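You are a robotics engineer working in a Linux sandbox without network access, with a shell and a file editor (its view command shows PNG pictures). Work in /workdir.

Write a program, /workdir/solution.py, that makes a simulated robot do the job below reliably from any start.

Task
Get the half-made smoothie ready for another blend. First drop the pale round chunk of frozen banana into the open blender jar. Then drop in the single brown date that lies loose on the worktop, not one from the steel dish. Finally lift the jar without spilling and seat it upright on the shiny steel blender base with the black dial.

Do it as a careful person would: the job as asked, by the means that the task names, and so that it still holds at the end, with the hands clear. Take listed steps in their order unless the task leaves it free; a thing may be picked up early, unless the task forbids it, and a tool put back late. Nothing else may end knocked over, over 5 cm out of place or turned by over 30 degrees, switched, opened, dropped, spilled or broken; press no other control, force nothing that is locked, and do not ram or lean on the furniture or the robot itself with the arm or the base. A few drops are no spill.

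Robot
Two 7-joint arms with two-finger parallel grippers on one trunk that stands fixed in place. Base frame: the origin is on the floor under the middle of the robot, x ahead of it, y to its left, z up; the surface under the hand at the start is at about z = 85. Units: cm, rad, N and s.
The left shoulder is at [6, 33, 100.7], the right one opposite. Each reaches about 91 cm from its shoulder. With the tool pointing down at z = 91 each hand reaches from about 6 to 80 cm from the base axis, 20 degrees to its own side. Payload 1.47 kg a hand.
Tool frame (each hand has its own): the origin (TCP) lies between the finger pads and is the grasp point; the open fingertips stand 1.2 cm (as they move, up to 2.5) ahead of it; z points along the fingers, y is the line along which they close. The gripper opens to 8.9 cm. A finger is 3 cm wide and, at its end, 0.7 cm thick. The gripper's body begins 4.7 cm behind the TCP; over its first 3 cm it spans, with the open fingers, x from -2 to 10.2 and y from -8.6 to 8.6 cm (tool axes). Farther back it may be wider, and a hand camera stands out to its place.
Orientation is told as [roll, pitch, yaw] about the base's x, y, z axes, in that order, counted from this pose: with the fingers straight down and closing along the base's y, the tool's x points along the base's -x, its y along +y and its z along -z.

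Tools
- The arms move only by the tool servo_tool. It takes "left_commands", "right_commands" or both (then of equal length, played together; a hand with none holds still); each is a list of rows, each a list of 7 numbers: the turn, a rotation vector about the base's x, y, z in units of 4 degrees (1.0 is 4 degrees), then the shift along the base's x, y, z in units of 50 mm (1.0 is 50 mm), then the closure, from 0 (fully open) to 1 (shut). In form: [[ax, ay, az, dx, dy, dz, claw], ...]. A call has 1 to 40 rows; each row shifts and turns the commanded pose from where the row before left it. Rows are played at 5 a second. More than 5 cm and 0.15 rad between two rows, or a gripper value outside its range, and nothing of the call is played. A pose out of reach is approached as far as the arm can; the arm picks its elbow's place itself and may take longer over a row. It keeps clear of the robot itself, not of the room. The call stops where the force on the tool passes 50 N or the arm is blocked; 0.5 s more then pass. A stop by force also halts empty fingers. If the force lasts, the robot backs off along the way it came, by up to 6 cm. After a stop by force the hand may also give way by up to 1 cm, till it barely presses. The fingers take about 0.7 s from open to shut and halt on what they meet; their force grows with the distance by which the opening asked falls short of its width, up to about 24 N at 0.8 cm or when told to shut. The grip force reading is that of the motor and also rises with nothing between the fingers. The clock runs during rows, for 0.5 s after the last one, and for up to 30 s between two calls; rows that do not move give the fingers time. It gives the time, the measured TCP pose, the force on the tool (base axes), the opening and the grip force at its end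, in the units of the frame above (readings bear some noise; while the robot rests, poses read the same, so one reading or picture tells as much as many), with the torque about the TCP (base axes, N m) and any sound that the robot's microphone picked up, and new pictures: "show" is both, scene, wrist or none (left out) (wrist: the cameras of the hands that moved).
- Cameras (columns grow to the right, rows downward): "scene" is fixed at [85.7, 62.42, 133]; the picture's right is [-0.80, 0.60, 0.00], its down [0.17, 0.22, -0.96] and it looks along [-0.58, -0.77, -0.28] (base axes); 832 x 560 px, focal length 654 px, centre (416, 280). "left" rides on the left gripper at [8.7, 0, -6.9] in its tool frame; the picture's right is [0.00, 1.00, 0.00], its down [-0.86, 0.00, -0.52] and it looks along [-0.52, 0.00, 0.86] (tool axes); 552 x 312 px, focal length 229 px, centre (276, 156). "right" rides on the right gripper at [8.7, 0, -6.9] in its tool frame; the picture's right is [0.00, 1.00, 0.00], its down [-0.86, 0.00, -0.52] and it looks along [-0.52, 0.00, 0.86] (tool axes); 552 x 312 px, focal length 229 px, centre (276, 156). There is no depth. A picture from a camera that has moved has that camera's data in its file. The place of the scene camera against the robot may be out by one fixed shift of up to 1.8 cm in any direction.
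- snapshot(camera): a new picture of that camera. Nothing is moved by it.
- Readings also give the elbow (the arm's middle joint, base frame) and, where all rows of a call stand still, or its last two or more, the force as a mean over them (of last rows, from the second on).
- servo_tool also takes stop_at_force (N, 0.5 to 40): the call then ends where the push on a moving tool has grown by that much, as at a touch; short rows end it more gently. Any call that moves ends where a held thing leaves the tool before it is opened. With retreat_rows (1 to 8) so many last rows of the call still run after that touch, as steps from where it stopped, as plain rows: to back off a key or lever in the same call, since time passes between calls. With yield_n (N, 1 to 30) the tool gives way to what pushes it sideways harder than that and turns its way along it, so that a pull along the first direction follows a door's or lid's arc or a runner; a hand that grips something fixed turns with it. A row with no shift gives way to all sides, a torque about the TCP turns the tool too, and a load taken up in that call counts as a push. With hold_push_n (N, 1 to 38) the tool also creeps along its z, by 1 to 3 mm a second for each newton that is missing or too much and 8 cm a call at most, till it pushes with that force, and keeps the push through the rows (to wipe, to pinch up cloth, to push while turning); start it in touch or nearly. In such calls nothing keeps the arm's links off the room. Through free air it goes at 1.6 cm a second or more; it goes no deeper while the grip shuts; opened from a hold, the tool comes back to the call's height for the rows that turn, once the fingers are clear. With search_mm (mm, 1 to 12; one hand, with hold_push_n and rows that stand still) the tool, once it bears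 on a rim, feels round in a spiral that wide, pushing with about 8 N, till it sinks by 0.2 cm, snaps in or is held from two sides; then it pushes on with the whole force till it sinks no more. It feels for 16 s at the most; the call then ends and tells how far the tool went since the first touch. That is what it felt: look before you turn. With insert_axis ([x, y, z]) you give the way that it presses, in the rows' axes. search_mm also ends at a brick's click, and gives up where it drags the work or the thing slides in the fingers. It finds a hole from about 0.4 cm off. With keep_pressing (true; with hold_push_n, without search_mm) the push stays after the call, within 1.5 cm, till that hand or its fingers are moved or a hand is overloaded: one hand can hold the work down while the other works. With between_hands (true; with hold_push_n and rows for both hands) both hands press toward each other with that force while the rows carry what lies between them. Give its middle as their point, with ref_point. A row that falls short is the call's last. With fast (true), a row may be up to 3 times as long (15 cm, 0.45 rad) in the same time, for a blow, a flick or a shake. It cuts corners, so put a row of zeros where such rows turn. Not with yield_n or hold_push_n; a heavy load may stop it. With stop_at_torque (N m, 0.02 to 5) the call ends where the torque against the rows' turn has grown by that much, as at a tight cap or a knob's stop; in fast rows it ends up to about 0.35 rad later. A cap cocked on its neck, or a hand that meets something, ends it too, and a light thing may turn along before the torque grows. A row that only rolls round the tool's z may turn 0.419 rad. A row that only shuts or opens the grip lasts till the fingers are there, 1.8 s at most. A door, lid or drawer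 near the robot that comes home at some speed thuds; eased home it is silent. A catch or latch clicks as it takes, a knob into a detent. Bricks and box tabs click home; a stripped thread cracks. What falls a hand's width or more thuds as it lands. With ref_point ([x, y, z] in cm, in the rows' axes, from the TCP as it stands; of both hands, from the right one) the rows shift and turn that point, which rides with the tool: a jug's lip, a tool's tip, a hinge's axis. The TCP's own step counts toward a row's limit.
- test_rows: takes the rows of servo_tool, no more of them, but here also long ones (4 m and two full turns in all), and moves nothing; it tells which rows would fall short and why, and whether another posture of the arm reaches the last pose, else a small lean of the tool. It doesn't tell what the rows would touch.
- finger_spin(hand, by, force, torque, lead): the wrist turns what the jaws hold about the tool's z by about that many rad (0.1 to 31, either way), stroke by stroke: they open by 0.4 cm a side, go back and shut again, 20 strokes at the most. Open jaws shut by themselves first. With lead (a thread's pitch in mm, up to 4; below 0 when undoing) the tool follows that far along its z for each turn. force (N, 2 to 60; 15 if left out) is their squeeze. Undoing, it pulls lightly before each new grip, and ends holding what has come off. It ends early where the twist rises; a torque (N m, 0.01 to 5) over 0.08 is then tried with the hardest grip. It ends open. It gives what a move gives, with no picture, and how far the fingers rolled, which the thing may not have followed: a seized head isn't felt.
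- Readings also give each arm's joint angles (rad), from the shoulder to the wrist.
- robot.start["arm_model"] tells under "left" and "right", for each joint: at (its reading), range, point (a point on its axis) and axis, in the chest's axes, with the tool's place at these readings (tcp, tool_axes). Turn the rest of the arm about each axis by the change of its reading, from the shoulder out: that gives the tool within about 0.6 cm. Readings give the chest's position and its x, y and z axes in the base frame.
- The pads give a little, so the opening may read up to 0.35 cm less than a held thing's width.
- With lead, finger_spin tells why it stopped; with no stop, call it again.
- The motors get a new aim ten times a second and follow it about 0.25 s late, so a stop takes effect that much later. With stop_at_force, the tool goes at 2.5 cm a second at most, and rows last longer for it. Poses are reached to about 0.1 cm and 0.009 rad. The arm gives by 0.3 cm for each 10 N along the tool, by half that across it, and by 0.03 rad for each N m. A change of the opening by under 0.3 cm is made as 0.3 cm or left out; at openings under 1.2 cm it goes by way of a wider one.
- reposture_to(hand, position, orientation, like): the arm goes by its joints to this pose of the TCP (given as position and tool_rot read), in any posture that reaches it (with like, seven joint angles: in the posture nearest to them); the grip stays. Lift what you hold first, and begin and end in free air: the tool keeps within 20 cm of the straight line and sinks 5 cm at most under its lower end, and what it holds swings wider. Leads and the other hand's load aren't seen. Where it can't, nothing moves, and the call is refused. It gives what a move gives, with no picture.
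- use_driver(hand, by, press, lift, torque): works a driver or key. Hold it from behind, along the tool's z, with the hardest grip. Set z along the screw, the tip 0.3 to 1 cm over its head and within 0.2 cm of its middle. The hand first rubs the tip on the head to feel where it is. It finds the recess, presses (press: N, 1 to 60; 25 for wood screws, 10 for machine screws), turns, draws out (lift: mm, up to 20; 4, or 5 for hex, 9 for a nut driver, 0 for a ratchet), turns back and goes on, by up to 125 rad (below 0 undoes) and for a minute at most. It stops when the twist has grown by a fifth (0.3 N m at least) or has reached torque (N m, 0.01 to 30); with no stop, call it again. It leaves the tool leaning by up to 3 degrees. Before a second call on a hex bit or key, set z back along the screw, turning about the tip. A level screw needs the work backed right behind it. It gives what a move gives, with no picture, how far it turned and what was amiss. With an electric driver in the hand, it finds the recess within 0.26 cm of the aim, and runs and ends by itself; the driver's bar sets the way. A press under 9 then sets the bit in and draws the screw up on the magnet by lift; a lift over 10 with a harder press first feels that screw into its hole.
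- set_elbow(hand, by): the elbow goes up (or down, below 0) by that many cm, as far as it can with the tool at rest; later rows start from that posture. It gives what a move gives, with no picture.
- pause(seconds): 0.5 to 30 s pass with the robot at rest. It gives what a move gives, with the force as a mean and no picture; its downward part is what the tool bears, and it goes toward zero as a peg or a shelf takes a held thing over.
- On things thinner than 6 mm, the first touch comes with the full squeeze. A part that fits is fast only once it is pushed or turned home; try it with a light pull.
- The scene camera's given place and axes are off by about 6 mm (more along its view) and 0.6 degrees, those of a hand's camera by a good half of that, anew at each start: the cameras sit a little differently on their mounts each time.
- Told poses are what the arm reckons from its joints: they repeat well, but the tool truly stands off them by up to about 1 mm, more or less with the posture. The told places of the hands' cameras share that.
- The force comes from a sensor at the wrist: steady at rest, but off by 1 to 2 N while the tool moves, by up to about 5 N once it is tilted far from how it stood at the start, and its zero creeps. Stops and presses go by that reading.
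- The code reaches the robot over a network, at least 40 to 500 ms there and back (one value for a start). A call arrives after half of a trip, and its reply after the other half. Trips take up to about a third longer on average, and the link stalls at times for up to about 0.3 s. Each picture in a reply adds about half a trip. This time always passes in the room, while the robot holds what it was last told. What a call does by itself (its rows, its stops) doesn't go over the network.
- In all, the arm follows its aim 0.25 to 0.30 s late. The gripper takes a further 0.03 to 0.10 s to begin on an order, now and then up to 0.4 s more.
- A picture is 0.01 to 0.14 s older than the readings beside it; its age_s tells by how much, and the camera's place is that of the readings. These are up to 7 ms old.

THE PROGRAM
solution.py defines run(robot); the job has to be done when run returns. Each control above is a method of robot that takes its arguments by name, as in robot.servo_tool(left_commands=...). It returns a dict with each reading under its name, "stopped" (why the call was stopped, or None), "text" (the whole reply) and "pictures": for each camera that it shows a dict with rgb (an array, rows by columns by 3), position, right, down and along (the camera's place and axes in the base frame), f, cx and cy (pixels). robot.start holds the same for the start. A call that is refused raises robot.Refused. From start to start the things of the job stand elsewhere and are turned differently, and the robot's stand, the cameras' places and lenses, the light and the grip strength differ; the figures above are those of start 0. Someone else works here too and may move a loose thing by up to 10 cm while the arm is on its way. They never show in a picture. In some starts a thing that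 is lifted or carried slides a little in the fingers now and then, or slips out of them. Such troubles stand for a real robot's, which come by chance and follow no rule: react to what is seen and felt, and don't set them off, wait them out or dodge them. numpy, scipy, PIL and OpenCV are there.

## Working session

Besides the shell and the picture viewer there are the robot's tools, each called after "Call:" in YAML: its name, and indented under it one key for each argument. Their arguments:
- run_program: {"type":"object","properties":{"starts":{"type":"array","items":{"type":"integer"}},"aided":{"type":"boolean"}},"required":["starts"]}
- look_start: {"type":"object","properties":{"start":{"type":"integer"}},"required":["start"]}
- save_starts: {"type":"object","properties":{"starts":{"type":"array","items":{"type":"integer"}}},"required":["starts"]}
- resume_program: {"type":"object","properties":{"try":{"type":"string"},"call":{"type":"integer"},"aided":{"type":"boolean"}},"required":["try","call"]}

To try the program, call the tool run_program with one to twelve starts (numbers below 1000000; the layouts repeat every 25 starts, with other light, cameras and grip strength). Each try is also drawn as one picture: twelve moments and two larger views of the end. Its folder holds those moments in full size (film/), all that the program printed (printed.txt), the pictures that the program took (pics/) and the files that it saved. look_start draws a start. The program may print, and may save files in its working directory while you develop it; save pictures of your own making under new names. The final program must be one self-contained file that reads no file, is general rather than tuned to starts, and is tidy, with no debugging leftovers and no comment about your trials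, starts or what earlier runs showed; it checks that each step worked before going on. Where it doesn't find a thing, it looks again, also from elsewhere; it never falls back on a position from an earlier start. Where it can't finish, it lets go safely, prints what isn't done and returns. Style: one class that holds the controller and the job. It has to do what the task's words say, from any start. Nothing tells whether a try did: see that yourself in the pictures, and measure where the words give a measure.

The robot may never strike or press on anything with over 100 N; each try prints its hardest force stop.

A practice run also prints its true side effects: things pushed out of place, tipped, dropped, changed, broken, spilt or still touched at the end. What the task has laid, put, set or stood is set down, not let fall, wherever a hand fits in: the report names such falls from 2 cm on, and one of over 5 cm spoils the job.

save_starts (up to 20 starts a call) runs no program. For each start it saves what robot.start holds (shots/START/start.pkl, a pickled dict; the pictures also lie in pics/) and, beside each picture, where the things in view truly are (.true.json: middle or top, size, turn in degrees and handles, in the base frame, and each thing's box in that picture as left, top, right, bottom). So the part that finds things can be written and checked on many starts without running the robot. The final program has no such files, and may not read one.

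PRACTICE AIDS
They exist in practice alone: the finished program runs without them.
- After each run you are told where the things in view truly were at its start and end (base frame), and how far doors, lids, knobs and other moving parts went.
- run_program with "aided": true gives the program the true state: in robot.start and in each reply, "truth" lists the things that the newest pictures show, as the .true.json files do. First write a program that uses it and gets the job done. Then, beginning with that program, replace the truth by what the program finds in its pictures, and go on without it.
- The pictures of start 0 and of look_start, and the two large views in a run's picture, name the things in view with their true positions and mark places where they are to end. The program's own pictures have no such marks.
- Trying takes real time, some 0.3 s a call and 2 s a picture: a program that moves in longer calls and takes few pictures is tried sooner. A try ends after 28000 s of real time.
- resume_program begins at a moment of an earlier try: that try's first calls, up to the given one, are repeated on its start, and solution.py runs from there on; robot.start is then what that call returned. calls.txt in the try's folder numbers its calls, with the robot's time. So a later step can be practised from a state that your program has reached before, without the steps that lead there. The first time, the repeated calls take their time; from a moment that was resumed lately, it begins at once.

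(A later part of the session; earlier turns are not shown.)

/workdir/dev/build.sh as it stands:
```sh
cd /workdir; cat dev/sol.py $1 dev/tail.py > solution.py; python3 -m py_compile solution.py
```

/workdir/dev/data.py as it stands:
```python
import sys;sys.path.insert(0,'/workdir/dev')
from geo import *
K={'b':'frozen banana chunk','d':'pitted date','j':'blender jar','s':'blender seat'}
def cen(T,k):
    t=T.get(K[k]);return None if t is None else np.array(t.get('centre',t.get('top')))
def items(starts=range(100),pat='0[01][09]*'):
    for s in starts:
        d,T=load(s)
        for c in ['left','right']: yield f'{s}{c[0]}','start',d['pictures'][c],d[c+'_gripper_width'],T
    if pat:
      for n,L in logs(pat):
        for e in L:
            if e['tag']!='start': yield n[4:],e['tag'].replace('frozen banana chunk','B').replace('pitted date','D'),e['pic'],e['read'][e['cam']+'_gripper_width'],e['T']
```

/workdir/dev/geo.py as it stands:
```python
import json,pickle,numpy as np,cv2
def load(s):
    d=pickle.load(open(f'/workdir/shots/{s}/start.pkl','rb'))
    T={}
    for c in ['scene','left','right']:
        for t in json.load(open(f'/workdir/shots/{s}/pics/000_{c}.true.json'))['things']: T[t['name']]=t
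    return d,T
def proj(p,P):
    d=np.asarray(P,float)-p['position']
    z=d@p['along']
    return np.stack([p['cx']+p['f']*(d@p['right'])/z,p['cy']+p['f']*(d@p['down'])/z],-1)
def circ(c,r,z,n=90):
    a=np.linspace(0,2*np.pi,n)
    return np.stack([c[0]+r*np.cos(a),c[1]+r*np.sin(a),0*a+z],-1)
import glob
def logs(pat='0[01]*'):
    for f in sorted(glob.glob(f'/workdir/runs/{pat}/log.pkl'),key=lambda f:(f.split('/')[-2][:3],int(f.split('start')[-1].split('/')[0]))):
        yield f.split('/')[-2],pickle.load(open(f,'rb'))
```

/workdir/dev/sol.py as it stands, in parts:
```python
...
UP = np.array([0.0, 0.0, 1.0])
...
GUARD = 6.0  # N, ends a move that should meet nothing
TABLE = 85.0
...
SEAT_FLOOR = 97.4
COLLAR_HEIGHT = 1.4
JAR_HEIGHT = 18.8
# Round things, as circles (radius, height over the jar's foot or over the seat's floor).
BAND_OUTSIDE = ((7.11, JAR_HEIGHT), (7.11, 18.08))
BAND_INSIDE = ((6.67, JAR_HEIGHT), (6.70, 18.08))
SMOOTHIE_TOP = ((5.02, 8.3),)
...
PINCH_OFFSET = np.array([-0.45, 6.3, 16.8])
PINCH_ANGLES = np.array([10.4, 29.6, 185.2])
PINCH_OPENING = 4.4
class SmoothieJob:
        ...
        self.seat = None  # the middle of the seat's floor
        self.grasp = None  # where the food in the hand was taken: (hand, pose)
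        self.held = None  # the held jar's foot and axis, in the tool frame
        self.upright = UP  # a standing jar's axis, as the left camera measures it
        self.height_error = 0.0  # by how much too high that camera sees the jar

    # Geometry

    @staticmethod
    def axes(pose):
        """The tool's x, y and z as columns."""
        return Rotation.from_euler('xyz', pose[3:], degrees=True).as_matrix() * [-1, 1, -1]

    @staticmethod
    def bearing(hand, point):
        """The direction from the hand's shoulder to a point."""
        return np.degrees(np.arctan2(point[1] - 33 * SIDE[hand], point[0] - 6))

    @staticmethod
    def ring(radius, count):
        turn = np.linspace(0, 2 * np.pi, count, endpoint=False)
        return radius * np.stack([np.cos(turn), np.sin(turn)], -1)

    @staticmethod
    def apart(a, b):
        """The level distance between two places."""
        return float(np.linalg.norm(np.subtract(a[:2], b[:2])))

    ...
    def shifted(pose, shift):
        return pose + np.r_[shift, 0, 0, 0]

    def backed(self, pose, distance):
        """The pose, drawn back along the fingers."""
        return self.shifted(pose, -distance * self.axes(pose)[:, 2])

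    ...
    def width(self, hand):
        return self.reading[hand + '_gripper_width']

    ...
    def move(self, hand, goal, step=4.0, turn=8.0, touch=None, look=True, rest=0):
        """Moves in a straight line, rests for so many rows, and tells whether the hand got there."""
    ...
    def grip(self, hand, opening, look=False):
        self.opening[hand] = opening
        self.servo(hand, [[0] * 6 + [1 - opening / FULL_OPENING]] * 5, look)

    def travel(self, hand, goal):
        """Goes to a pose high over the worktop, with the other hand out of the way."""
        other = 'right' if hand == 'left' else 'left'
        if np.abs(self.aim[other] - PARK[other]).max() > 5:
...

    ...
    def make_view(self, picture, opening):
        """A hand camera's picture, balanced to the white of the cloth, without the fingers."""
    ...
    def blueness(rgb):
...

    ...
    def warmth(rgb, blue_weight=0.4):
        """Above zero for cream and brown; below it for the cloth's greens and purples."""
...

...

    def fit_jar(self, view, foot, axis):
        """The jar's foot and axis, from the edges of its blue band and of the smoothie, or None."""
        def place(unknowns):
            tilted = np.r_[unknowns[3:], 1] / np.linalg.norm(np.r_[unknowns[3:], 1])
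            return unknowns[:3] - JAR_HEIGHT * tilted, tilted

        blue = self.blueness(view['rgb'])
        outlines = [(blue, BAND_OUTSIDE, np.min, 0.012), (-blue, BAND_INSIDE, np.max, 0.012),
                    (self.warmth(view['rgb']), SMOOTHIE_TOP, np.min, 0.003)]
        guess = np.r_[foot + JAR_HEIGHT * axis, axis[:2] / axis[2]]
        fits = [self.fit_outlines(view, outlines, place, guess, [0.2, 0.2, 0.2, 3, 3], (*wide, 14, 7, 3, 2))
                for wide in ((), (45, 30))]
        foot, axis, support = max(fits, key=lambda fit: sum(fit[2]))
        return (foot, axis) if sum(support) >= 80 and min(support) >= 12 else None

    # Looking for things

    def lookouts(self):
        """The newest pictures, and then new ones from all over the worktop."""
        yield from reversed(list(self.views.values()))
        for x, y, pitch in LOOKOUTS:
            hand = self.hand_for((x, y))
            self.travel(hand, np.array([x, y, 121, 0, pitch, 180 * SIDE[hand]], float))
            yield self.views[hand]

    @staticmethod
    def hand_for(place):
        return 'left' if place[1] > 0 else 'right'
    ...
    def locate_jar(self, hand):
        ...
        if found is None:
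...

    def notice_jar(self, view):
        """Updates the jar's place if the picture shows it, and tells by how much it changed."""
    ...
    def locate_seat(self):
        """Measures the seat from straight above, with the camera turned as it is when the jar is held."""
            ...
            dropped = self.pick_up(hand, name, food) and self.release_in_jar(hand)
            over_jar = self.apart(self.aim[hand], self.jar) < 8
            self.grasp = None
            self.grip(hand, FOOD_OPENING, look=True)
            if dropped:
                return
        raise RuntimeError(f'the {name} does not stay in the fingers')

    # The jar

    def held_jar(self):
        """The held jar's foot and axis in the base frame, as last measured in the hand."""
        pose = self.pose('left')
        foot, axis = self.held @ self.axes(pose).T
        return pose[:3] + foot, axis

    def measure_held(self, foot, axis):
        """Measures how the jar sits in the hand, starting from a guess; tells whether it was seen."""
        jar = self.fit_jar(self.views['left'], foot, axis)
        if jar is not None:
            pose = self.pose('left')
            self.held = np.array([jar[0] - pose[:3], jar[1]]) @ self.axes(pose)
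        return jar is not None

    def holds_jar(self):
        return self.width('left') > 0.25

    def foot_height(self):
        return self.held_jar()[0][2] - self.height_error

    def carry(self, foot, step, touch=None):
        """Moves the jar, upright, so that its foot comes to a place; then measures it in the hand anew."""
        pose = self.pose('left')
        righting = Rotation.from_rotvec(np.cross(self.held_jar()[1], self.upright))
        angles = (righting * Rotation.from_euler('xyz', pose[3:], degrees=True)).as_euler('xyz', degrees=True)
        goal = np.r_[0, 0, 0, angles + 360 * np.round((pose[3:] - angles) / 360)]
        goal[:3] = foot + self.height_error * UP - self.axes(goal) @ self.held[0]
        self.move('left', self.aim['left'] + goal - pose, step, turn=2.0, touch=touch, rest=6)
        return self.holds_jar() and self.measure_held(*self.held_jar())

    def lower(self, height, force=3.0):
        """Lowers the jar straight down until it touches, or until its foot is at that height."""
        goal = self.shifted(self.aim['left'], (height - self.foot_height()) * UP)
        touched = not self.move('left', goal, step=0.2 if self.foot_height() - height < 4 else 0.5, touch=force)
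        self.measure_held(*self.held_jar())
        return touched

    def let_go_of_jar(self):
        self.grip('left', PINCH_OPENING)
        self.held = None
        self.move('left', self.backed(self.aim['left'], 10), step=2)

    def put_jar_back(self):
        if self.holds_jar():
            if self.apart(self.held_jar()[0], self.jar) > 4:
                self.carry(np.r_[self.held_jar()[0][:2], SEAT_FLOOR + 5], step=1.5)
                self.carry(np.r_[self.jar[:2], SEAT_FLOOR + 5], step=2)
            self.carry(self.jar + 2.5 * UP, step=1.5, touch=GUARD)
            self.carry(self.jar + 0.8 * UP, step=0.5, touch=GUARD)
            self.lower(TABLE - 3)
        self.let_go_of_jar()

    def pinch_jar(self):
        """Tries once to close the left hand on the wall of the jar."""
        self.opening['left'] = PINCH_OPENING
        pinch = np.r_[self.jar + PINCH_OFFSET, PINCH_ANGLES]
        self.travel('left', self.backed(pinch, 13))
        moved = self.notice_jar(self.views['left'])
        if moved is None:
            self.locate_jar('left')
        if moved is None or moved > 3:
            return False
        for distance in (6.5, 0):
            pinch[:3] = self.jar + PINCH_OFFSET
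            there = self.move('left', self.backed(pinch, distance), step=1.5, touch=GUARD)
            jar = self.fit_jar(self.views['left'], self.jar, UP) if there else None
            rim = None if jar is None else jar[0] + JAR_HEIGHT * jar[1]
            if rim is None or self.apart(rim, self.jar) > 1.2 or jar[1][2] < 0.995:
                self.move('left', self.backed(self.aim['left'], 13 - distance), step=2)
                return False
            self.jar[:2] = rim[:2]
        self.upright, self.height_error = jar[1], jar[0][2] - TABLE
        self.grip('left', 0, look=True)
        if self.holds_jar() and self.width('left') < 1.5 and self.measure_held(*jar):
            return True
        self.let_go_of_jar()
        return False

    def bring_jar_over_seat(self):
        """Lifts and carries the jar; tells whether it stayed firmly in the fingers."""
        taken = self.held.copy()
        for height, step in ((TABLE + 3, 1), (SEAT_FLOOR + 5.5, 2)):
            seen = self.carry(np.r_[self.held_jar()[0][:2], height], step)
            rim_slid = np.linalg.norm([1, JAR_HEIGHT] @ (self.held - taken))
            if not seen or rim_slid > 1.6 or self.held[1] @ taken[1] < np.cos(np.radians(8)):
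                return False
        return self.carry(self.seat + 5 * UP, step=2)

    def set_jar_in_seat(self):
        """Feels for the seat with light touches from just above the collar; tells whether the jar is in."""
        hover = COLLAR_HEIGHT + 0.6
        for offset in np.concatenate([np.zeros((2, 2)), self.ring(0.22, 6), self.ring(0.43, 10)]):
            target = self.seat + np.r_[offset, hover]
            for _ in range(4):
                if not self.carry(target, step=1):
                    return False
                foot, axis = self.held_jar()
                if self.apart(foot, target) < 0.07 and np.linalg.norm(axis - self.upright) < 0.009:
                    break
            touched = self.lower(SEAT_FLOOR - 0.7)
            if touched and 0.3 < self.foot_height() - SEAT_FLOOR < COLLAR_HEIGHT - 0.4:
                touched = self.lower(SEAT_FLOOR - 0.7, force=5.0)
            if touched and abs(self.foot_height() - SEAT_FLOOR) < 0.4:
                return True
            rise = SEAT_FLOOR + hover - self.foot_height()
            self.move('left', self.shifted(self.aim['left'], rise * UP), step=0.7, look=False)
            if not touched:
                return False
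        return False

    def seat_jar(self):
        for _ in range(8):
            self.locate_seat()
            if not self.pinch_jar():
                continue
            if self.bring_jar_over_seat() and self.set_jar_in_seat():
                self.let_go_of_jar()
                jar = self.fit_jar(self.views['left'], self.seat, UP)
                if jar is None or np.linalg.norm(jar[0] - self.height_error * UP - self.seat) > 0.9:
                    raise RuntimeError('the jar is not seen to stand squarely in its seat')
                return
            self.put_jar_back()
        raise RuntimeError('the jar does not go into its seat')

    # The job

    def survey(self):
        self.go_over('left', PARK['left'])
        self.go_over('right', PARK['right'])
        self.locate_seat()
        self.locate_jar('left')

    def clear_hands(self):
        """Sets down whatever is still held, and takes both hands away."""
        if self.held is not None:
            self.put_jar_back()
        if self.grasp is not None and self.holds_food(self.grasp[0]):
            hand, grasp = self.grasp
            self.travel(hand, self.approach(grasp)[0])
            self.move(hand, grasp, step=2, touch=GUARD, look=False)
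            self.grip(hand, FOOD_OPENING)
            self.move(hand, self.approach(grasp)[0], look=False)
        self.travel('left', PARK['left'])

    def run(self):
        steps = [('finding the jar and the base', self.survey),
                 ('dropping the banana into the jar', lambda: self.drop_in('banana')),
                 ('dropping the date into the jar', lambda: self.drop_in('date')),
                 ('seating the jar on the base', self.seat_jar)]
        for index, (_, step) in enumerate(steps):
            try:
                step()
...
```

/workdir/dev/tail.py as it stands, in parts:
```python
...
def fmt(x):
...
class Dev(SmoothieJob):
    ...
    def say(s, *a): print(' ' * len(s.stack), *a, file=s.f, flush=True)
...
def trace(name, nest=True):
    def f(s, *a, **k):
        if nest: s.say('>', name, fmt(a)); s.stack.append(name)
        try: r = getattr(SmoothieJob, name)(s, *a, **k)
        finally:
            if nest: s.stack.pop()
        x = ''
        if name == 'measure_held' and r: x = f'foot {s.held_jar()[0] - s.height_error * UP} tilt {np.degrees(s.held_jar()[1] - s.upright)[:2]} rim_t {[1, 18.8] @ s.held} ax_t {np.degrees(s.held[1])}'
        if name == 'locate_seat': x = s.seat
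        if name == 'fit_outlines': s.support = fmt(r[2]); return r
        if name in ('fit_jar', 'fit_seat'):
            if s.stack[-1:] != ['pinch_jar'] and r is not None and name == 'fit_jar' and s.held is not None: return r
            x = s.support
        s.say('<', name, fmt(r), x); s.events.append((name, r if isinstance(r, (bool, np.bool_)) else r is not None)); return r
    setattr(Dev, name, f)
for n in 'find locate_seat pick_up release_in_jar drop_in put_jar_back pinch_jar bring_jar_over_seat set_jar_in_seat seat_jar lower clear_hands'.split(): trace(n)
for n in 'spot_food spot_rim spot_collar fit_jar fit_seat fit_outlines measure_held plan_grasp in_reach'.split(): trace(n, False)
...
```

```bash
cd /workdir; grep -n "seat_jar" runs/014_start10/log.txt | head; awk '/> seat_jar/{f=1} f' runs/014_start10/log.txt | cut -c1-230 | head -150
```

```text
98: > seat_jar ()
214: < seat_jar None 
 > seat_jar ()
  > locate_seat ()
   [110.3] #26 r [  34.98  -33.9   120.18    0.06   35.98 -179.85] F [0.4, -0.1, 0.2] w 5.99 0.0   
   [114.4] #27 l [ 69.75   6.95 114.3    0.    31.   180.21] F [-0.1, 0.5, 0.5] w 5.99 0.0   
   < spot_collar (0.92,[74.05  6.95],0.00) 
   < fit_seat [73.87  6.95 96.88] (113)
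  < locate_seat None [73.87  6.95 97.4 ]
  > pinch_jar ()
   [117.6] #28 l [ 44.    13.76 112.81  10.43  29.51 185.48] F [-0.4, 0.1, 0.3] w 4.39 0.0   
   < spot_rim (0.93,[50.5   6.07],0.00) 
   [121.2] #29 l [ 46.74  13.2  107.22  10.43  29.51 185.48] F [-0.4, 0.4, 0.4] w 4.39 0.0   
   < fit_jar ([50.52  5.8  84.39],[ 0. -0.  1.]) (85,95,78)
   [124.8] #30 l [ 50.13  12.03 101.7   10.43  29.51 185.48] F [-0.4, 0.1, 0.3] w 4.39 0.1   
   < fit_jar ([50.6   5.84 84.46],[-0. -0.  1.]) (57,67,63)
   [127.2] #31 l [ 50.11  12.06 101.7   10.43  29.51 185.42] F [-0.7, 2.3, 0.3] w 0.68 28.4  J[50.5, 5.8, 94.4] t0 y170.0  
   < fit_jar ([50.58  5.78 84.45],[ 0. -0.  1.]) (44,55,56)
   < measure_held True foot [50.58  5.78 84.99] tilt [ 0.09 -0.03] rim_t [ 0.67  6.49 -0.23] ax_t [ 28.28   9.16 -48.98]
  < pinch_jar True 
  > bring_jar_over_seat ()
   [130.3] #32 l [ 50.05  12.   104.62  10.31  29.56 185.19] F [-0.3, 0.0, -7.4] w 0.65 28.2  J[50.4, 5.6, 96.0] t0 y170.0  
   < measure_held True foot [50.22  1.39 85.21] tilt [ 2.42 10.56] rim_t [-0.46  6.86  2.71] ax_t [ 30.68  -1.56 -48.36]
  < bring_jar_over_seat False 
  > put_jar_back ()
   [132.6] #33 l [ 49.63  10.09 114.18   4.53  31.23 182.21] F [-0.4, 0.3, 0.6] w 0.0 22.4  J[50.2, 7.8, 94.4] t0 y168.0 stopped in row 7 (left hand): the held thing left the tool; the commanded pose is now the measured one 
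   [135.9] #34 l [ 49.56  12.56 123.4   -2.12  32.2  178.59] F [-0.4, 0.4, 0.8] w 0.0 22.6   
   [144.0] #35 l [ 49.58  12.56 108.53  -2.12  32.6  178.59] F [-0.5, 0.5, 0.8] w 0.0 22.6   
   [146.9] #36 l [ 49.6   12.55 106.79  -1.6   32.37 178.99] F [-0.6, 0.5, 0.7] w 0.0 22.8   
   > lower (82.00)
    [151.8] #37 l [ 49.58  12.53 102.99  -1.49  32.43 178.99] F [-0.4, 0.1, 0.9] w 0.0 23.0   
    < measure_held True foot [50.29  7.78 84.99] tilt [0.11 0.17] rim_t [0.84 4.72 0.1 ] ax_t [ 30.81  -1.32 -48.29]
   < lower False 
   [154.2] # l [ 49.58  12.56 102.95  -1.49  32.43 178.88] F [-0.7, -1.2, 0.5] w 4.32 0.0  J[50.3, 9.0, 94.8] t7 y168.0  
   [156.2] #38 l [ 44.2   12.39 111.48  -1.49  32.49 178.93] F [-0.4, 0.4, 0.7] w 4.36 0.1  J[50.6, 9.7, 94.4] t0 y-177.0  
  < put_jar_back None 
  > locate_seat ()
   [158.6] #39 l [ 69.89   6.91 114.42  -0.23  30.83 179.68] F [-0.8, 0.1, 0.3] w 4.36 0.1   
   < spot_collar (0.79,[74.    6.91],0.00) 
   < fit_seat [73.89  6.96 96.78] (96)
  < locate_seat None [73.89  6.96 97.4 ]
  > pinch_jar ()
   [161.4] #40 l [ 43.62  13.9  112.95  10.08  29.68 185.13] F [-0.3, -0.1, 0.5] w 4.36 0.1   
   < spot_rim (0.93,[50.53  9.72],0.00) 
  < pinch_jar False 
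  > locate_seat ()
   [163.9] #41 l [ 69.95   6.96 114.56  -0.29  30.71 179.79] F [-0.5, -0.1, 1.5] w 4.36 0.1   
   < spot_collar (0.79,[73.9   6.81],0.00) 
   < fit_seat [73.85  6.91 96.92] (96)
  < locate_seat None [73.85  6.91 97.4 ]
  > pinch_jar ()
   [166.7] #42 l [ 43.56  17.85 112.93  10.54  29.68 185.31] F [-0.4, -0.1, 0.7] w 4.36 0.0   
   < spot_rim (1.02,[50.5   9.93],0.00) 
   [170.6] #43 l [ 46.72  17.15 107.38  10.31  29.51 185.19] F [-0.4, 0.1, 0.5] w 4.36 0.0   
   < fit_jar ([50.65  9.59 84.42],[0. 0. 1.]) (82,94,79)
   [174.4] #44 l [ 50.22  15.98 101.87  10.31  29.51 185.19] F [-0.4, 0.2, 0.4] w 4.36 0.2   
   < fit_jar ([50.67  9.66 84.45],[ 0. -0.  1.]) (57,68,65)
   [176.8] #45 l [ 50.2   16.01 101.88  10.49  29.51 185.19] F [-1.2, 1.7, 0.7] w 0.68 28.4   
   < fit_jar ([50.68  9.62 84.45],[ 0. -0.  1.]) (43,56,61)
   < measure_held True foot [50.68  9.62 85.  ] tilt [ 0.03 -0.06] rim_t [ 0.61  6.57 -0.03] ax_t [ 28.3    9.22 -48.96]
  < pinch_jar True 
  > bring_jar_over_seat ()
   [179.6] #46 l [ 50.2   16.03 104.83  10.08  29.62 185.13] F [-0.1, 0.1, -6.8] w 0.68 28.0  J[50.6, 9.8, 97.3] t1 y-177.0  
   < measure_held True foot [50.67  9.7  87.84] tilt [ 0.07 -0.37] rim_t [0.57 6.59 0.03] ax_t [ 28.4    9.17 -48.91]
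   [183.4] #47 l [ 50.19  16.06 119.86  10.83  29.79 185.31] F [-0.7, -0.4, -7.1] w 0.59 27.2  J[50.9, 9.4, 110.4] t1 y-176.0  
   < measure_held True foot [ 51.11   9.21 100.96] tilt [-1.02  0.24] rim_t [-0.34  6.6   1.82] ax_t [ 27.66   9.19 -49.33]
  < bring_jar_over_seat False 
  > put_jar_back ()
   [191.0] #48 l [ 50.13  16.49 106.44  10.37  28.71 185.31] F [-0.5, 0.3, -6.8] w 0.59 28.1  J[50.6, 9.8, 97.0] t0 y-176.0  
   < measure_held True foot [50.72  9.81 87.57] tilt [-0.08 -0.2 ] rim_t [-0.33  6.6   1.74] ax_t [ 27.49   9.33 -49.4 ]
   [194.8] #49 l [ 50.12  16.34 104.73  10.6   28.48 185.42] F [-0.5, 0.2, -6.8] w 0.59 27.8  J[50.6, 9.7, 95.3] t0 y-176.0  
   < measure_held True foot [50.63  9.67 85.91] tilt [ 0.12 -0.22] rim_t [-0.34  6.6   1.71] ax_t [ 27.46   9.57 -49.37]
   > lower (82.00)
    [197.2] #50 l [ 50.03  16.33 103.84  10.71  28.59 185.42] F [-0.9, 0.3, -5.2] w 0.59 27.2  J[50.5, 9.6, 94.4] t0 y-176.0 stopped in row 7 ( 
    < measure_held True foot [50.63  9.58 85.  ] tilt [-0.05  0.02] rim_t [-0.31  6.59  1.76] ax_t [ 27.43   9.42 -49.41]
   < lower True 
   [199.3] # l [ 50.13  16.29 103.78  10.71  28.59 185.42] F [-0.9, 0.0, 0.6] w 4.39 0.1  J[50.6, 9.7, 94.4] t0 y-176.0  
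   [201.3] #51 l [ 45.25  17.68 112.49  10.83  28.59 185.53] F [-0.6, 0.2, 0.3] w 4.39 0.0   
  < put_jar_back None 
  > locate_seat ()
   [204.3] #52 l [ 69.93   6.94 114.49   0.11  31.   180.09] F [-0.8, 0.2, 0.4] w 4.39 0.2   
   < spot_collar (0.79,[73.91  6.84],0.00) 
   < fit_seat [73.85  6.98 96.86] (95)
  < locate_seat None [73.85  6.98 97.4 ]
  > pinch_jar ()
   [207.8] #53 l [ 43.93  17.64 112.91  10.37  29.56 185.19] F [-0.4, 0.1, 0.5] w 4.39 0.0   
   < spot_rim (1.01,[50.71  9.79],0.00) 
   [211.5] #54 l [ 47.18  16.92 107.32  10.31  29.56 185.19] F [-0.3, -0.1, 0.5] w 4.39 0.1   
   < fit_jar ([50.65  9.57 84.38],[-0. -0.  1.]) (83,93,87)
   [215.1] #55 l [ 50.37  15.77 101.84  10.37  29.56 185.19] F [-0.5, 0.3, 0.7] w 4.39 0.0   
   < fit_jar ([50.65  9.61 84.45],[ 0. -0.  1.]) (60,67,62)
   [217.5] #56 l [ 50.32  15.77 101.86  10.49  29.56 185.02] F [-2.0, -0.1, 0.7] w 0.68 27.6  J[50.6, 9.5, 94.4] t0 y-175.0  
   < fit_jar ([50.69  9.41 84.46],[ 0.01 -0.    1.  ]) (42,53,58)
   < measure_held True foot [50.69  9.41 85.01] tilt [0.41 0.05] rim_t [ 0.64  6.52 -0.06] ax_t [ 28.63   9.13 -48.78]
  < pinch_jar True 
  > bring_jar_over_seat ()
   [220.3] #57 l [ 50.2   15.85 104.77   9.97  29.97 185.13] F [-0.8, 0.2, -6.7] w 0.68 28.1  J[50.6, 9.7, 97.3] t1 y-174.0  
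   < measure_held True foot [50.66  9.59 87.86] tilt [ 0.17 -0.3 ] rim_t [ 0.62  6.52 -0.06] ax_t [ 28.74   9.   -48.74]
   [224.1] #58 l [ 50.17  15.96 119.81  10.49  30.08 185.19] F [-0.7, 0.4, -6.6] w 0.68 28.0  J[50.6, 9.7, 112.4] t0 y-174.0  
   < measure_held True foot [ 50.66   9.71 103.  ] tilt [-0.03 -0.23] rim_t [ 0.64  6.51 -0.11] ax_t [ 28.68   9.36 -48.71]
   [228.6] #59 l [ 73.36  13.32 119.16  11.12  30.08 185.59] F [-0.5, 0.1, -6.8] w 0.68 27.6  J[73.8, 7.0, 111.8] t0 y-174.0  
   < measure_held True foot [ 73.8    6.94 102.41] tilt [ 0.19 -0.02] rim_t [ 0.65  6.59 -0.1 ] ax_t [ 28.88   9.69 -48.53]
  < bring_jar_over_seat True 
  > set_jar_in_seat ()
   [232.4] #60 l [ 73.27  13.29 116.2   11.12  30.08 185.59] F [-0.1, 0.1, -6.6] w 0.68 28.1  J[73.7, 7.0, 108.8] t0 y-174.0  
   < measure_held True foot [73.74  6.89 99.46] tilt [0.23 0.08] rim_t [ 0.69  6.57 -0.08] ax_t [ 28.92   9.59 -48.52]
   [234.7] #61 l [ 73.36  13.4  116.18  10.89  30.42 185.48] F [-0.6, 0.0, -6.8] w 0.68 28.2  J[73.8, 7.1, 108.8] t0 y-174.0  
   < measure_held True foot [73.91  7.06 99.39] tilt [-0.11 -0.18] rim_t [ 0.65  6.59 -0.07] ax_t [ 28.91   9.62 -48.53]
   [237.1] #62 l [ 73.3   13.34 116.14  10.89  30.42 185.48] F [-0.6, 0.5, -6.8] w 0.68 28.1  J[73.7, 7.0, 108.7] t0 y-174.0  
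   < measure_held True foot [73.85  6.99 99.36] tilt [-0.12 -0.21] rim_t [ 0.65  6.61 -0.07] ax_t [ 28.89   9.66 -48.53]
   > lower (96.70)
    [240.7] #63 l [ 73.26  13.34 114.2   11.12  30.31 185.59] F [-0.8, 0.2, -4.4] w 0.68 27.1  J[73.7, 7.0, 106.8] t0 y-174.0 stopped in row 14  
    < measure_held True foot [73.78  6.97 97.41] tilt [-0.03  0.03] rim_t [ 0.64  6.55 -0.06] ax_t [ 28.89   9.62 -48.54]
   < lower True 
  < set_jar_in_seat True 
  [243.9] # l [ 73.27  13.34 114.19  11.12  30.31 185.59] F [-0.6, 0.4, 0.1] w 4.36 0.0   
  [245.7] #64 l [ 68.23  14.83 122.42  11.12  30.42 185.59] F [-0.2, 0.3, 0.0] w 4.36 0.1   
  < fit_jar ([73.82  6.99 96.79],[ 0. -0.  1.]) (92,97,80)
 < seat_jar None 
 > clear_hands ()
  [248.8] #65 l [ 35.07  33.99 119.84   0.17  36.33 179.91] F [-0.5, 0.0, 0.8] w 4.36 0.1   
 < clear_hands None 
```

```bash
cd /workdir; cp dev/sol.py dev/sol_v1.py; python3 - <<'E'
import re
s=open('dev/sol.py').read()
a=s.index('    def fit_jar(self'); b=s.index('    # Looking for things')
s=s[:a]+'''    def fit_jar(self, view, foot, axis):
        """The jar's foot and axis, from the edges of its blue band and of the smoothie, or None.

        The search starts from the guess, and goes on from places lower down and leaning.
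        """
        def place(unknowns):
            tilted = np.r_[unknowns[3:], 1] / np.linalg.norm(np.r_[unknowns[3:], 1])
            return unknowns[:3] - JAR_HEIGHT * tilted, tilted

        def fit_from(foot, axis):
            for used, stiffness, reaches in ((outlines[:2], 10, (45, 30, 14, 7, 3)), (outlines, 3, (7, 4, 3, 2))):
                guess = np.r_[foot + JAR_HEIGHT * axis, axis[:2] / axis[2]]
                foot, axis, support = self.fit_outlines(view, used, place, guess, [0.2] * 3 + [stiffness] * 2, reaches)
            return sum(support) * (min(support) >= 15), foot, axis

        blue = self.blueness(view['rgb'])
        outlines = [(blue, BAND_OUTSIDE, np.min, 0.012), (-blue, BAND_INSIDE, np.max, 0.012),
                    (self.warmth(view['rgb']), SMOOTHIE_TOP, np.min, 0.003)]
        for leans in (np.zeros((1, 2)), self.ring(0.13, 6)):
            tilted = [axis + np.r_[lean, 0] for lean in leans]
            support, *jar = max((fit_from(foot + (JAR_HEIGHT - sunk) * axis - JAR_HEIGHT * start, start)
                                 for start in tilted for sunk in (0, 1.2, 2.4)), key=lambda fit: fit[0])
            if support >= 100:
                return jar
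        return None

'''+s[b:]
open('dev/sol.py','w').write(s)
E
cat > dev/ev8.py <<'E'
from data import *
import sol,time,sys,os
from sol import *
np.set_printoptions(precision=2,suppress=True,linewidth=170)
class K(sol.SmoothieJob):
    def __init__(s): s.sup=[]
    def fit_outlines(s,*a):
        r=super().fit_outlines(*a)
        if len(r[2])==3: s.sup.append(r[2])
        return r
J=K()
rng=np.random.default_rng(0)
cases=[]
for n,L in list(logs('0[01][09]*'))+list(logs('01[24]*')):
    for i,e in enumerate(L):
        if (e['tag'] in ('jar lift','jar over','jar lift3') or 'bring' in e['tag'] or 'put_jar' in e['tag']) and 0.3<e['read']['left_gripper_width']<1.3:
            v=J.make_view(e['pic'],e['read']['left_gripper_width']);f=cen(e['T'],'j')-[0,0,9.4]
            J.sup=[];r=J.fit_jar(v,f+[0,0,1.],UP)
            t=e['T']['blender jar'].get('tilt')
            if r is None: print('none',n,i,t,max(J.sup,key=sum));continue
            d=r[0]+9.4*r[1]-cen(e['T'],'j');tl=np.degrees(np.arccos(r[1][2]))
            if np.abs(d).max()>1 or abs(tl-t)>2 or len(J.sup)>3: print('odd',n,i,t,tl,d,max(J.sup,key=sum),len(J.sup))
            cases.append((n+' '+str(i),v,r,np.array(e['read']['left_position'])))
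print(len(cases))
for sig in (3,6):
    ok=0;bad=[];t0=time.time()
    for n,v,r,p in cases:
        R=Rotation.from_rotvec(rng.normal(size=3)*np.radians(sig));t=rng.normal(size=3)*[.3,.1,.2]+[0,0,rng.uniform(0,2.5)]
        J.sup=[];q=J.fit_jar(v,p+R.apply(r[0]-p)+t,R.apply(r[1]))
        if q is not None and np.linalg.norm(q[0]-r[0])<0.2: ok+=1
        else: bad.append((n,None if q is None else round(float(np.linalg.norm(q[0]-r[0])),2),[int(x) for x in max(J.sup,key=sum)],int(np.degrees(R.magnitude()))))
    print(sig,ok,len(cases),round((time.time()-t0)/len(cases),2),bad)
E
cd dev; python3 ev8.py
```

```text
none 010_start10 32 11 [np.int64(60), np.int64(41), np.int64(1)]
80
3 80 80 0.24 []
6 80 80 0.25 []
```

```bash
cd /workdir; tail -12 runs/014_start10/calls.txt | cut -c1-200; ls runs/014_start10; echo; tail -14 runs/014_start18/calls.txt | cut -c1-150;  grep -n -A30 "> bring_jar" runs/014_start18/log.txt | cut -c1-200 | head -30
```

```text
70 215.1 s servo_tool
71 217.5 s servo_tool
72 220.3 s servo_tool
73 224.1 s servo_tool
74 228.6 s servo_tool
75 232.4 s servo_tool
76 234.7 s servo_tool
77 237.1 s servo_tool
78 240.7 s servo_tool
79 243.9 s servo_tool
80 245.7 s servo_tool
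81 248.8 s servo_tool
calls.txt
film
film.png
log.pkl
log.txt
pics
printed.txt
solution.py

41 130.3 s servo_tool
42 134.1 s servo_tool
43 136.7 s servo_tool
44 139.6 s servo_tool
45 143.7 s servo_tool
46 150.4 s servo_tool
47 153.2 s servo_tool
48 155.8 s servo_tool
49 158.4 s servo_tool
50 160.9 s servo_tool
51 164.8 s servo_tool
52 168.6 s servo_tool
53 170.5 s servo_tool
54 173.7 s servo_tool
114:  > bring_jar_over_seat ()
115-   [139.6] #30 l [ 42.71  -5.73 104.57  10.08  29.62 185.31] F [-0.3, 0.7, -6.9] w 0.66 28.0  J[43.2, -11.9, 96.9] t1 y5.0  
116-   < measure_held True foot [ 43.42 -12.06  87.53] tilt [-0.08 -0.5 ] rim_t [ 1.01  6.62 -0.29] ax_t [ 28.45   9.   -48.91]
117-   [143.7] #31 l [ 42.74  -5.5  119.81  10.71  29.39 185.48] F [-0.4, 0.7, -7.0] w 0.66 27.9  J[43.2, -11.8, 112.2] t0 y5.0  
118-   < measure_held True foot [ 43.37 -11.95 102.83] tilt [ 0.14 -0.05] rim_t [ 1.02  6.61 -0.29] ax_t [ 28.47   9.12 -48.88]
119-   [150.4] #32 l [ 73.12  13.15 119.49  10.89  29.39 185.59] F [-0.4, 0.8, -7.1] w 0.63 27.9  J[73.7, 6.6, 110.6] t1 y7.0  
120-   < measure_held True foot [ 73.87   6.48 101.24] tilt [-0.28 -0.08] rim_t [0.35 6.63 0.83] ax_t [ 28.1    9.3  -49.06]
121-  < bring_jar_over_seat True 
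122-  > set_jar_in_seat ()
123-   [153.2] #33 l [ 73.28  13.48 117.62  10.89  29.39 185.59] F [-0.4, 0.6, -7.0] w 0.63 27.8  J[73.8, 7.0, 108.7] t1 y7.0  
124-   < measure_held True foot [74.08  6.89 99.37] tilt [-0.44 -0.14] rim_t [0.35 6.57 0.83] ax_t [ 27.96   9.36 -49.13]
125-   [155.8] #34 l [ 73.24  13.41 117.71  11.12  28.88 185.71] F [-0.6, 0.9, -7.0] w 0.63 27.5  J[73.7, 6.9, 108.8] t0 y7.0  
126-   < measure_held True foot [73.93  6.72 99.47] tilt [-0.05  0.11] rim_t [0.36 6.59 0.84] ax_t [ 27.87   9.35 -49.18]
127-   [158.4] #35 l [ 73.28  13.42 117.66  11.12  28.88 185.71] F [-0.5, 0.8, -7.0] w 0.63 27.9  J[73.8, 6.9, 108.8] t0 y7.0  
128-   < measure_held True foot [73.97  6.74 99.44] tilt [-0.09  0.11] rim_t [0.35 6.58 0.82] ax_t [ 27.83   9.36 -49.2 ]
129-   [160.9] #36 l [ 73.26  13.49 117.63  10.77  28.53 185.59] F [-0.5, 0.7, -7.0] w 0.63 28.0  J[73.7, 7.0, 108.7] t0 y7.0  
130-   < measure_held True foot [73.78  6.88 99.37] tilt [ 0.39 -0.12] rim_t [0.33 6.59 0.81] ax_t [ 27.93   9.33 -49.15]
131-   > lower (96.70)
132-    [164.8] #37 l [ 73.25  13.56 115.68  10.94  28.59 185.59] F [-0.4, 0.7, -4.5] w 0.63 28.1  J[73.7, 7.0, 106.8] t0 y8.0 stopped in row 14  
133-    < measure_held True foot [73.83  6.92 97.41] tilt [ 0.24 -0.05] rim_t [0.34 6.58 0.84] ax_t [ 27.86   9.4  -49.18]
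134-   < lower True 
135-  < set_jar_in_seat True 
136-  [168.6] # l [ 73.24  13.54 115.55  10.94  28.59 185.59] F [-0.5, 0.5, 0.5] w 4.41 0.1   
137-  [170.5] #38 l [ 68.41  14.96 124.12  10.94  28.59 185.59] F [-0.5, 0.9, 0.6] w 4.41 0.0   
138-  < fit_jar ([73.84  6.84 97.37],[0.01 0.   1.  ]) (96,99,87)
139- < seat_jar None 
140- > clear_hands ()
141-  [173.7] #39 l [ 34.97  33.94 119.88   0.11  36.38 180.21] F [-0.2, 0.9, 0.9] w 4.41 0.0   
142- < clear_hands None 
```

```bash
cd /workdir; python3 - <<'E'
s=open('dev/sol.py').read()
a=s.index('    # The jar\n'); b=s.index('    # The job\n')
s=s[:a]+'''    # The jar

    def held_jar(self):
        """The held jar's foot and axis in the base frame, as last measured in the hand."""
        pose = self.pose('left')
        foot, axis = self.held @ self.axes(pose).T
        return pose[:3] + foot, axis

    def measure_held(self, foot, axis):
        """Measures how the jar sits in the hand, starting from a guess; tells whether it was seen."""
        jar = self.fit_jar(self.views['left'], foot, axis) if self.holds_jar() else None
        if jar is not None:
            pose = self.pose('left')
            self.held = np.array([jar[0] - pose[:3], jar[1]]) @ self.axes(pose)
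        return jar is not None

    def holds_jar(self):
        return 0.25 < self.width('left') < 1.6

    def foot_height(self):
        return self.held_jar()[0][2] - self.height_error

    def carry(self, foot, step, touch=None, rest=0):
        """Moves the jar, upright, so that its foot comes to a place; then measures it in the hand anew."""
        if not self.holds_jar():
            return False
        pose = self.pose('left')
        goal = self.leaned(pose, np.cross(self.held_jar()[1], self.upright))
        goal[:3] = foot + self.height_error * UP - self.axes(goal) @ self.held[0]
        self.move('left', self.aim['left'] + goal - pose, step, turn=2.0, touch=touch, rest=rest)
        return self.measure_held(*self.held_jar())

    def lift(self, height, step):
        return self.carry(np.r_[self.held_jar()[0][:2], height], step)

    def lower(self, height, force=3.0):
        """Lowers the jar straight down toward that height of its foot, and tells whether it touched."""
        if not self.holds_jar():
            return False
        goal = self.shifted(self.aim['left'], (height - self.foot_height()) * UP)
        touched = not self.move('left', goal, step=0.2, touch=force)
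        self.measure_held(*self.held_jar())
        return touched

    def let_go_of_jar(self):
        if self.holds_jar():
            self.grip('left', PINCH_OPENING)
        self.held = None
        self.move('left', self.backed(self.aim['left'], 10), step=2)

    def put_jar_back(self):
        """Stands the jar on the worktop where it was taken from, for as long as it is in the fingers."""
        if self.apart(self.held_jar()[0], self.jar) > 5:
            self.lift(CARRY_HEIGHT, step=1.5)
            self.carry(np.r_[self.jar[:2], CARRY_HEIGHT], step=2)
        for height, step, touch in ((5.0, 1.5, None), (1.0, 0.5, GUARD)):
            if self.foot_height() > TABLE + height + 0.5:
                self.carry(self.jar + height * UP, step, touch)
        self.lower(TABLE - 3)

    def pinch_jar(self, foot, axis):
        """Tries once to close the left hand on the wall of the jar, which is thought to stand so."""
        self.opening['left'] = PINCH_OPENING
        lean = np.cross(UP, axis)
        for distance in (6.5, 0):
            pinch = self.leaned(np.r_[foot + Rotation.from_rotvec(lean).apply(PINCH_OFFSET), PINCH_ANGLES], lean)
            there = self.move('left', self.backed(pinch, distance), step=1.5, touch=GUARD)
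            jar = self.fit_jar(self.views['left'], foot, axis) if there else None
            rim_off = None if jar is None else (jar[0] - foot + JAR_HEIGHT * (jar[1] - axis)) * [1, 1, 0]
            if jar is None or np.linalg.norm(rim_off) > 1.2 or jar[1] @ axis < np.cos(np.radians(6)):
                self.move('left', self.backed(self.aim['left'], 13 - distance), step=2)
                return False
            foot = foot + rim_off
        if foot[2] == TABLE:
            self.jar, self.upright, self.height_error = foot, jar[1], jar[0][2] - TABLE
        self.grip('left', 0, look=True)
        if self.measure_held(*jar):
            return True
        self.grip('left', PINCH_OPENING)
        self.let_go_of_jar()
        return False

    def take_jar_from_worktop(self):
        for _ in range(6):
            self.opening['left'] = PINCH_OPENING
            self.travel('left', self.backed(np.r_[self.jar + PINCH_OFFSET, PINCH_ANGLES], 13))
            moved = self.notice_jar(self.views['left'])
            if moved is None:
                self.locate_jar('left')
            elif moved < 3 and self.pinch_jar(self.jar, UP):
                return
        raise RuntimeError('the hand gets no hold on the jar')

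    def bring_jar_over_seat(self):
        """Lifts and carries the jar; gives up where it has slid so far that a new hold is safer."""
        taken = self.held.copy()
        for height, step, slide in ((TABLE + 3, 1, 0.8), (CARRY_HEIGHT, 2, 2.3)):
            if not self.lift(height, step) or np.linalg.norm([1, JAR_HEIGHT] @ (self.held - taken)) > slide:
                return False
        return self.carry(np.r_[self.seat[:2], CARRY_HEIGHT - 0.5], step=2)

    def set_jar_in_seat(self):
        """Feels for the seat with light touches from just above the collar; tells whether the jar is in."""
        hover = COLLAR_HEIGHT + 0.6
        for offset in np.concatenate([np.zeros((2, 2)), self.ring(0.22, 6), self.ring(0.43, 10)]):
            target = self.seat + np.r_[offset, hover]
            for _ in range(4):
                if not self.carry(target, step=1, rest=6):
                    return False
                foot, axis = self.held_jar()
                if self.apart(foot, target) < 0.07 and np.linalg.norm(axis - self.upright) < 0.009:
                    break
            touched = self.lower(SEAT_FLOOR - 0.7)
            if touched and 0.3 < self.foot_height() - SEAT_FLOOR < COLLAR_HEIGHT - 0.4:
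                touched = self.lower(SEAT_FLOOR - 0.7, force=5.0)
            if not touched or not self.holds_jar():
                return False
            if abs(self.foot_height() - SEAT_FLOOR) < 0.4:
                return True
            rise = SEAT_FLOOR + hover - self.foot_height()
            self.move('left', self.shifted(self.aim['left'], rise * UP), step=0.7, look=False)
        return False

    def seat_jar(self):
        perched = None  # the jar's foot and axis, where it stands on the base but not in the seat
        for _ in range(8):
            if perched is None:
                self.locate_seat()
                self.take_jar_from_worktop()
                ready = self.bring_jar_over_seat()
            else:
                ready = self.pinch_jar(*perched) and self.lift(SEAT_FLOOR + 3, step=0.7)
            if not (ready and self.set_jar_in_seat()) and self.holds_jar():
                self.put_jar_back()
            if self.held is not None:
                self.let_go_of_jar()
            perched = None
            if self.apart(self.aim['left'], self.seat) < 14 and self.aim['left'][2] > SEAT_FLOOR + JAR_HEIGHT:
                jar = self.fit_jar(self.views['left'], self.seat, UP)
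                if jar is not None:
                    perched = (jar[0] - self.height_error * UP, jar[1])
                    if np.linalg.norm(perched[0] - self.seat) < 0.7 and jar[1] @ self.upright > np.cos(np.radians(2.5)):
                        return
        raise RuntimeError('the jar does not go into its seat')

'''+s[b:]
s=s.replace('''    def backed(self, pose, distance):''','''    @staticmethod
    def leaned(pose, lean):
        """The pose, turned by a small rotation vector."""
        turned = Rotation.from_rotvec(lean) * Rotation.from_euler('xyz', pose[3:], degrees=True)
        angles = turned.as_euler('xyz', degrees=True)
        return np.r_[pose[:3], angles + 360 * np.round((pose[3:] - angles) / 360)]

    def backed(self, pose, distance):''')
s=s.replace('''JAR_HEIGHT = 18.8
''','''JAR_HEIGHT = 18.8
CARRY_HEIGHT = SEAT_FLOOR + 5.5  # of the jar's foot
''')
s=s.replace('''        if self.held is not None:
            self.put_jar_back()
        if self.grasp''','''        if self.held is not None:
            self.put_jar_back()
            self.let_go_of_jar()
        if self.grasp''')
open('dev/sol.py','w').write(s)
t=open('dev/tail.py').read()
t=t.replace("put_jar_back pinch_jar","put_jar_back take_jar_from_worktop pinch_jar")
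t=t.replace("if name == 'fit_outlines': s.support = fmt(r[2]); return r","if name == 'fit_outlines':\n            s.sups.append([int(x) for x in r[2]]); return r")
t=t.replace("            x = s.support\n","            x = (max([q for q in s.sups if len(q) != 2], key=sum), len(s.sups))\n")
t=t.replace("        if nest: s.say('>', name","        if name in ('fit_jar', 'fit_seat'): s.sups = []\n        if nest: s.say('>', name")
open('dev/tail.py','w').write(t)
E
sh dev/build.sh
```

```text
(no output)
```

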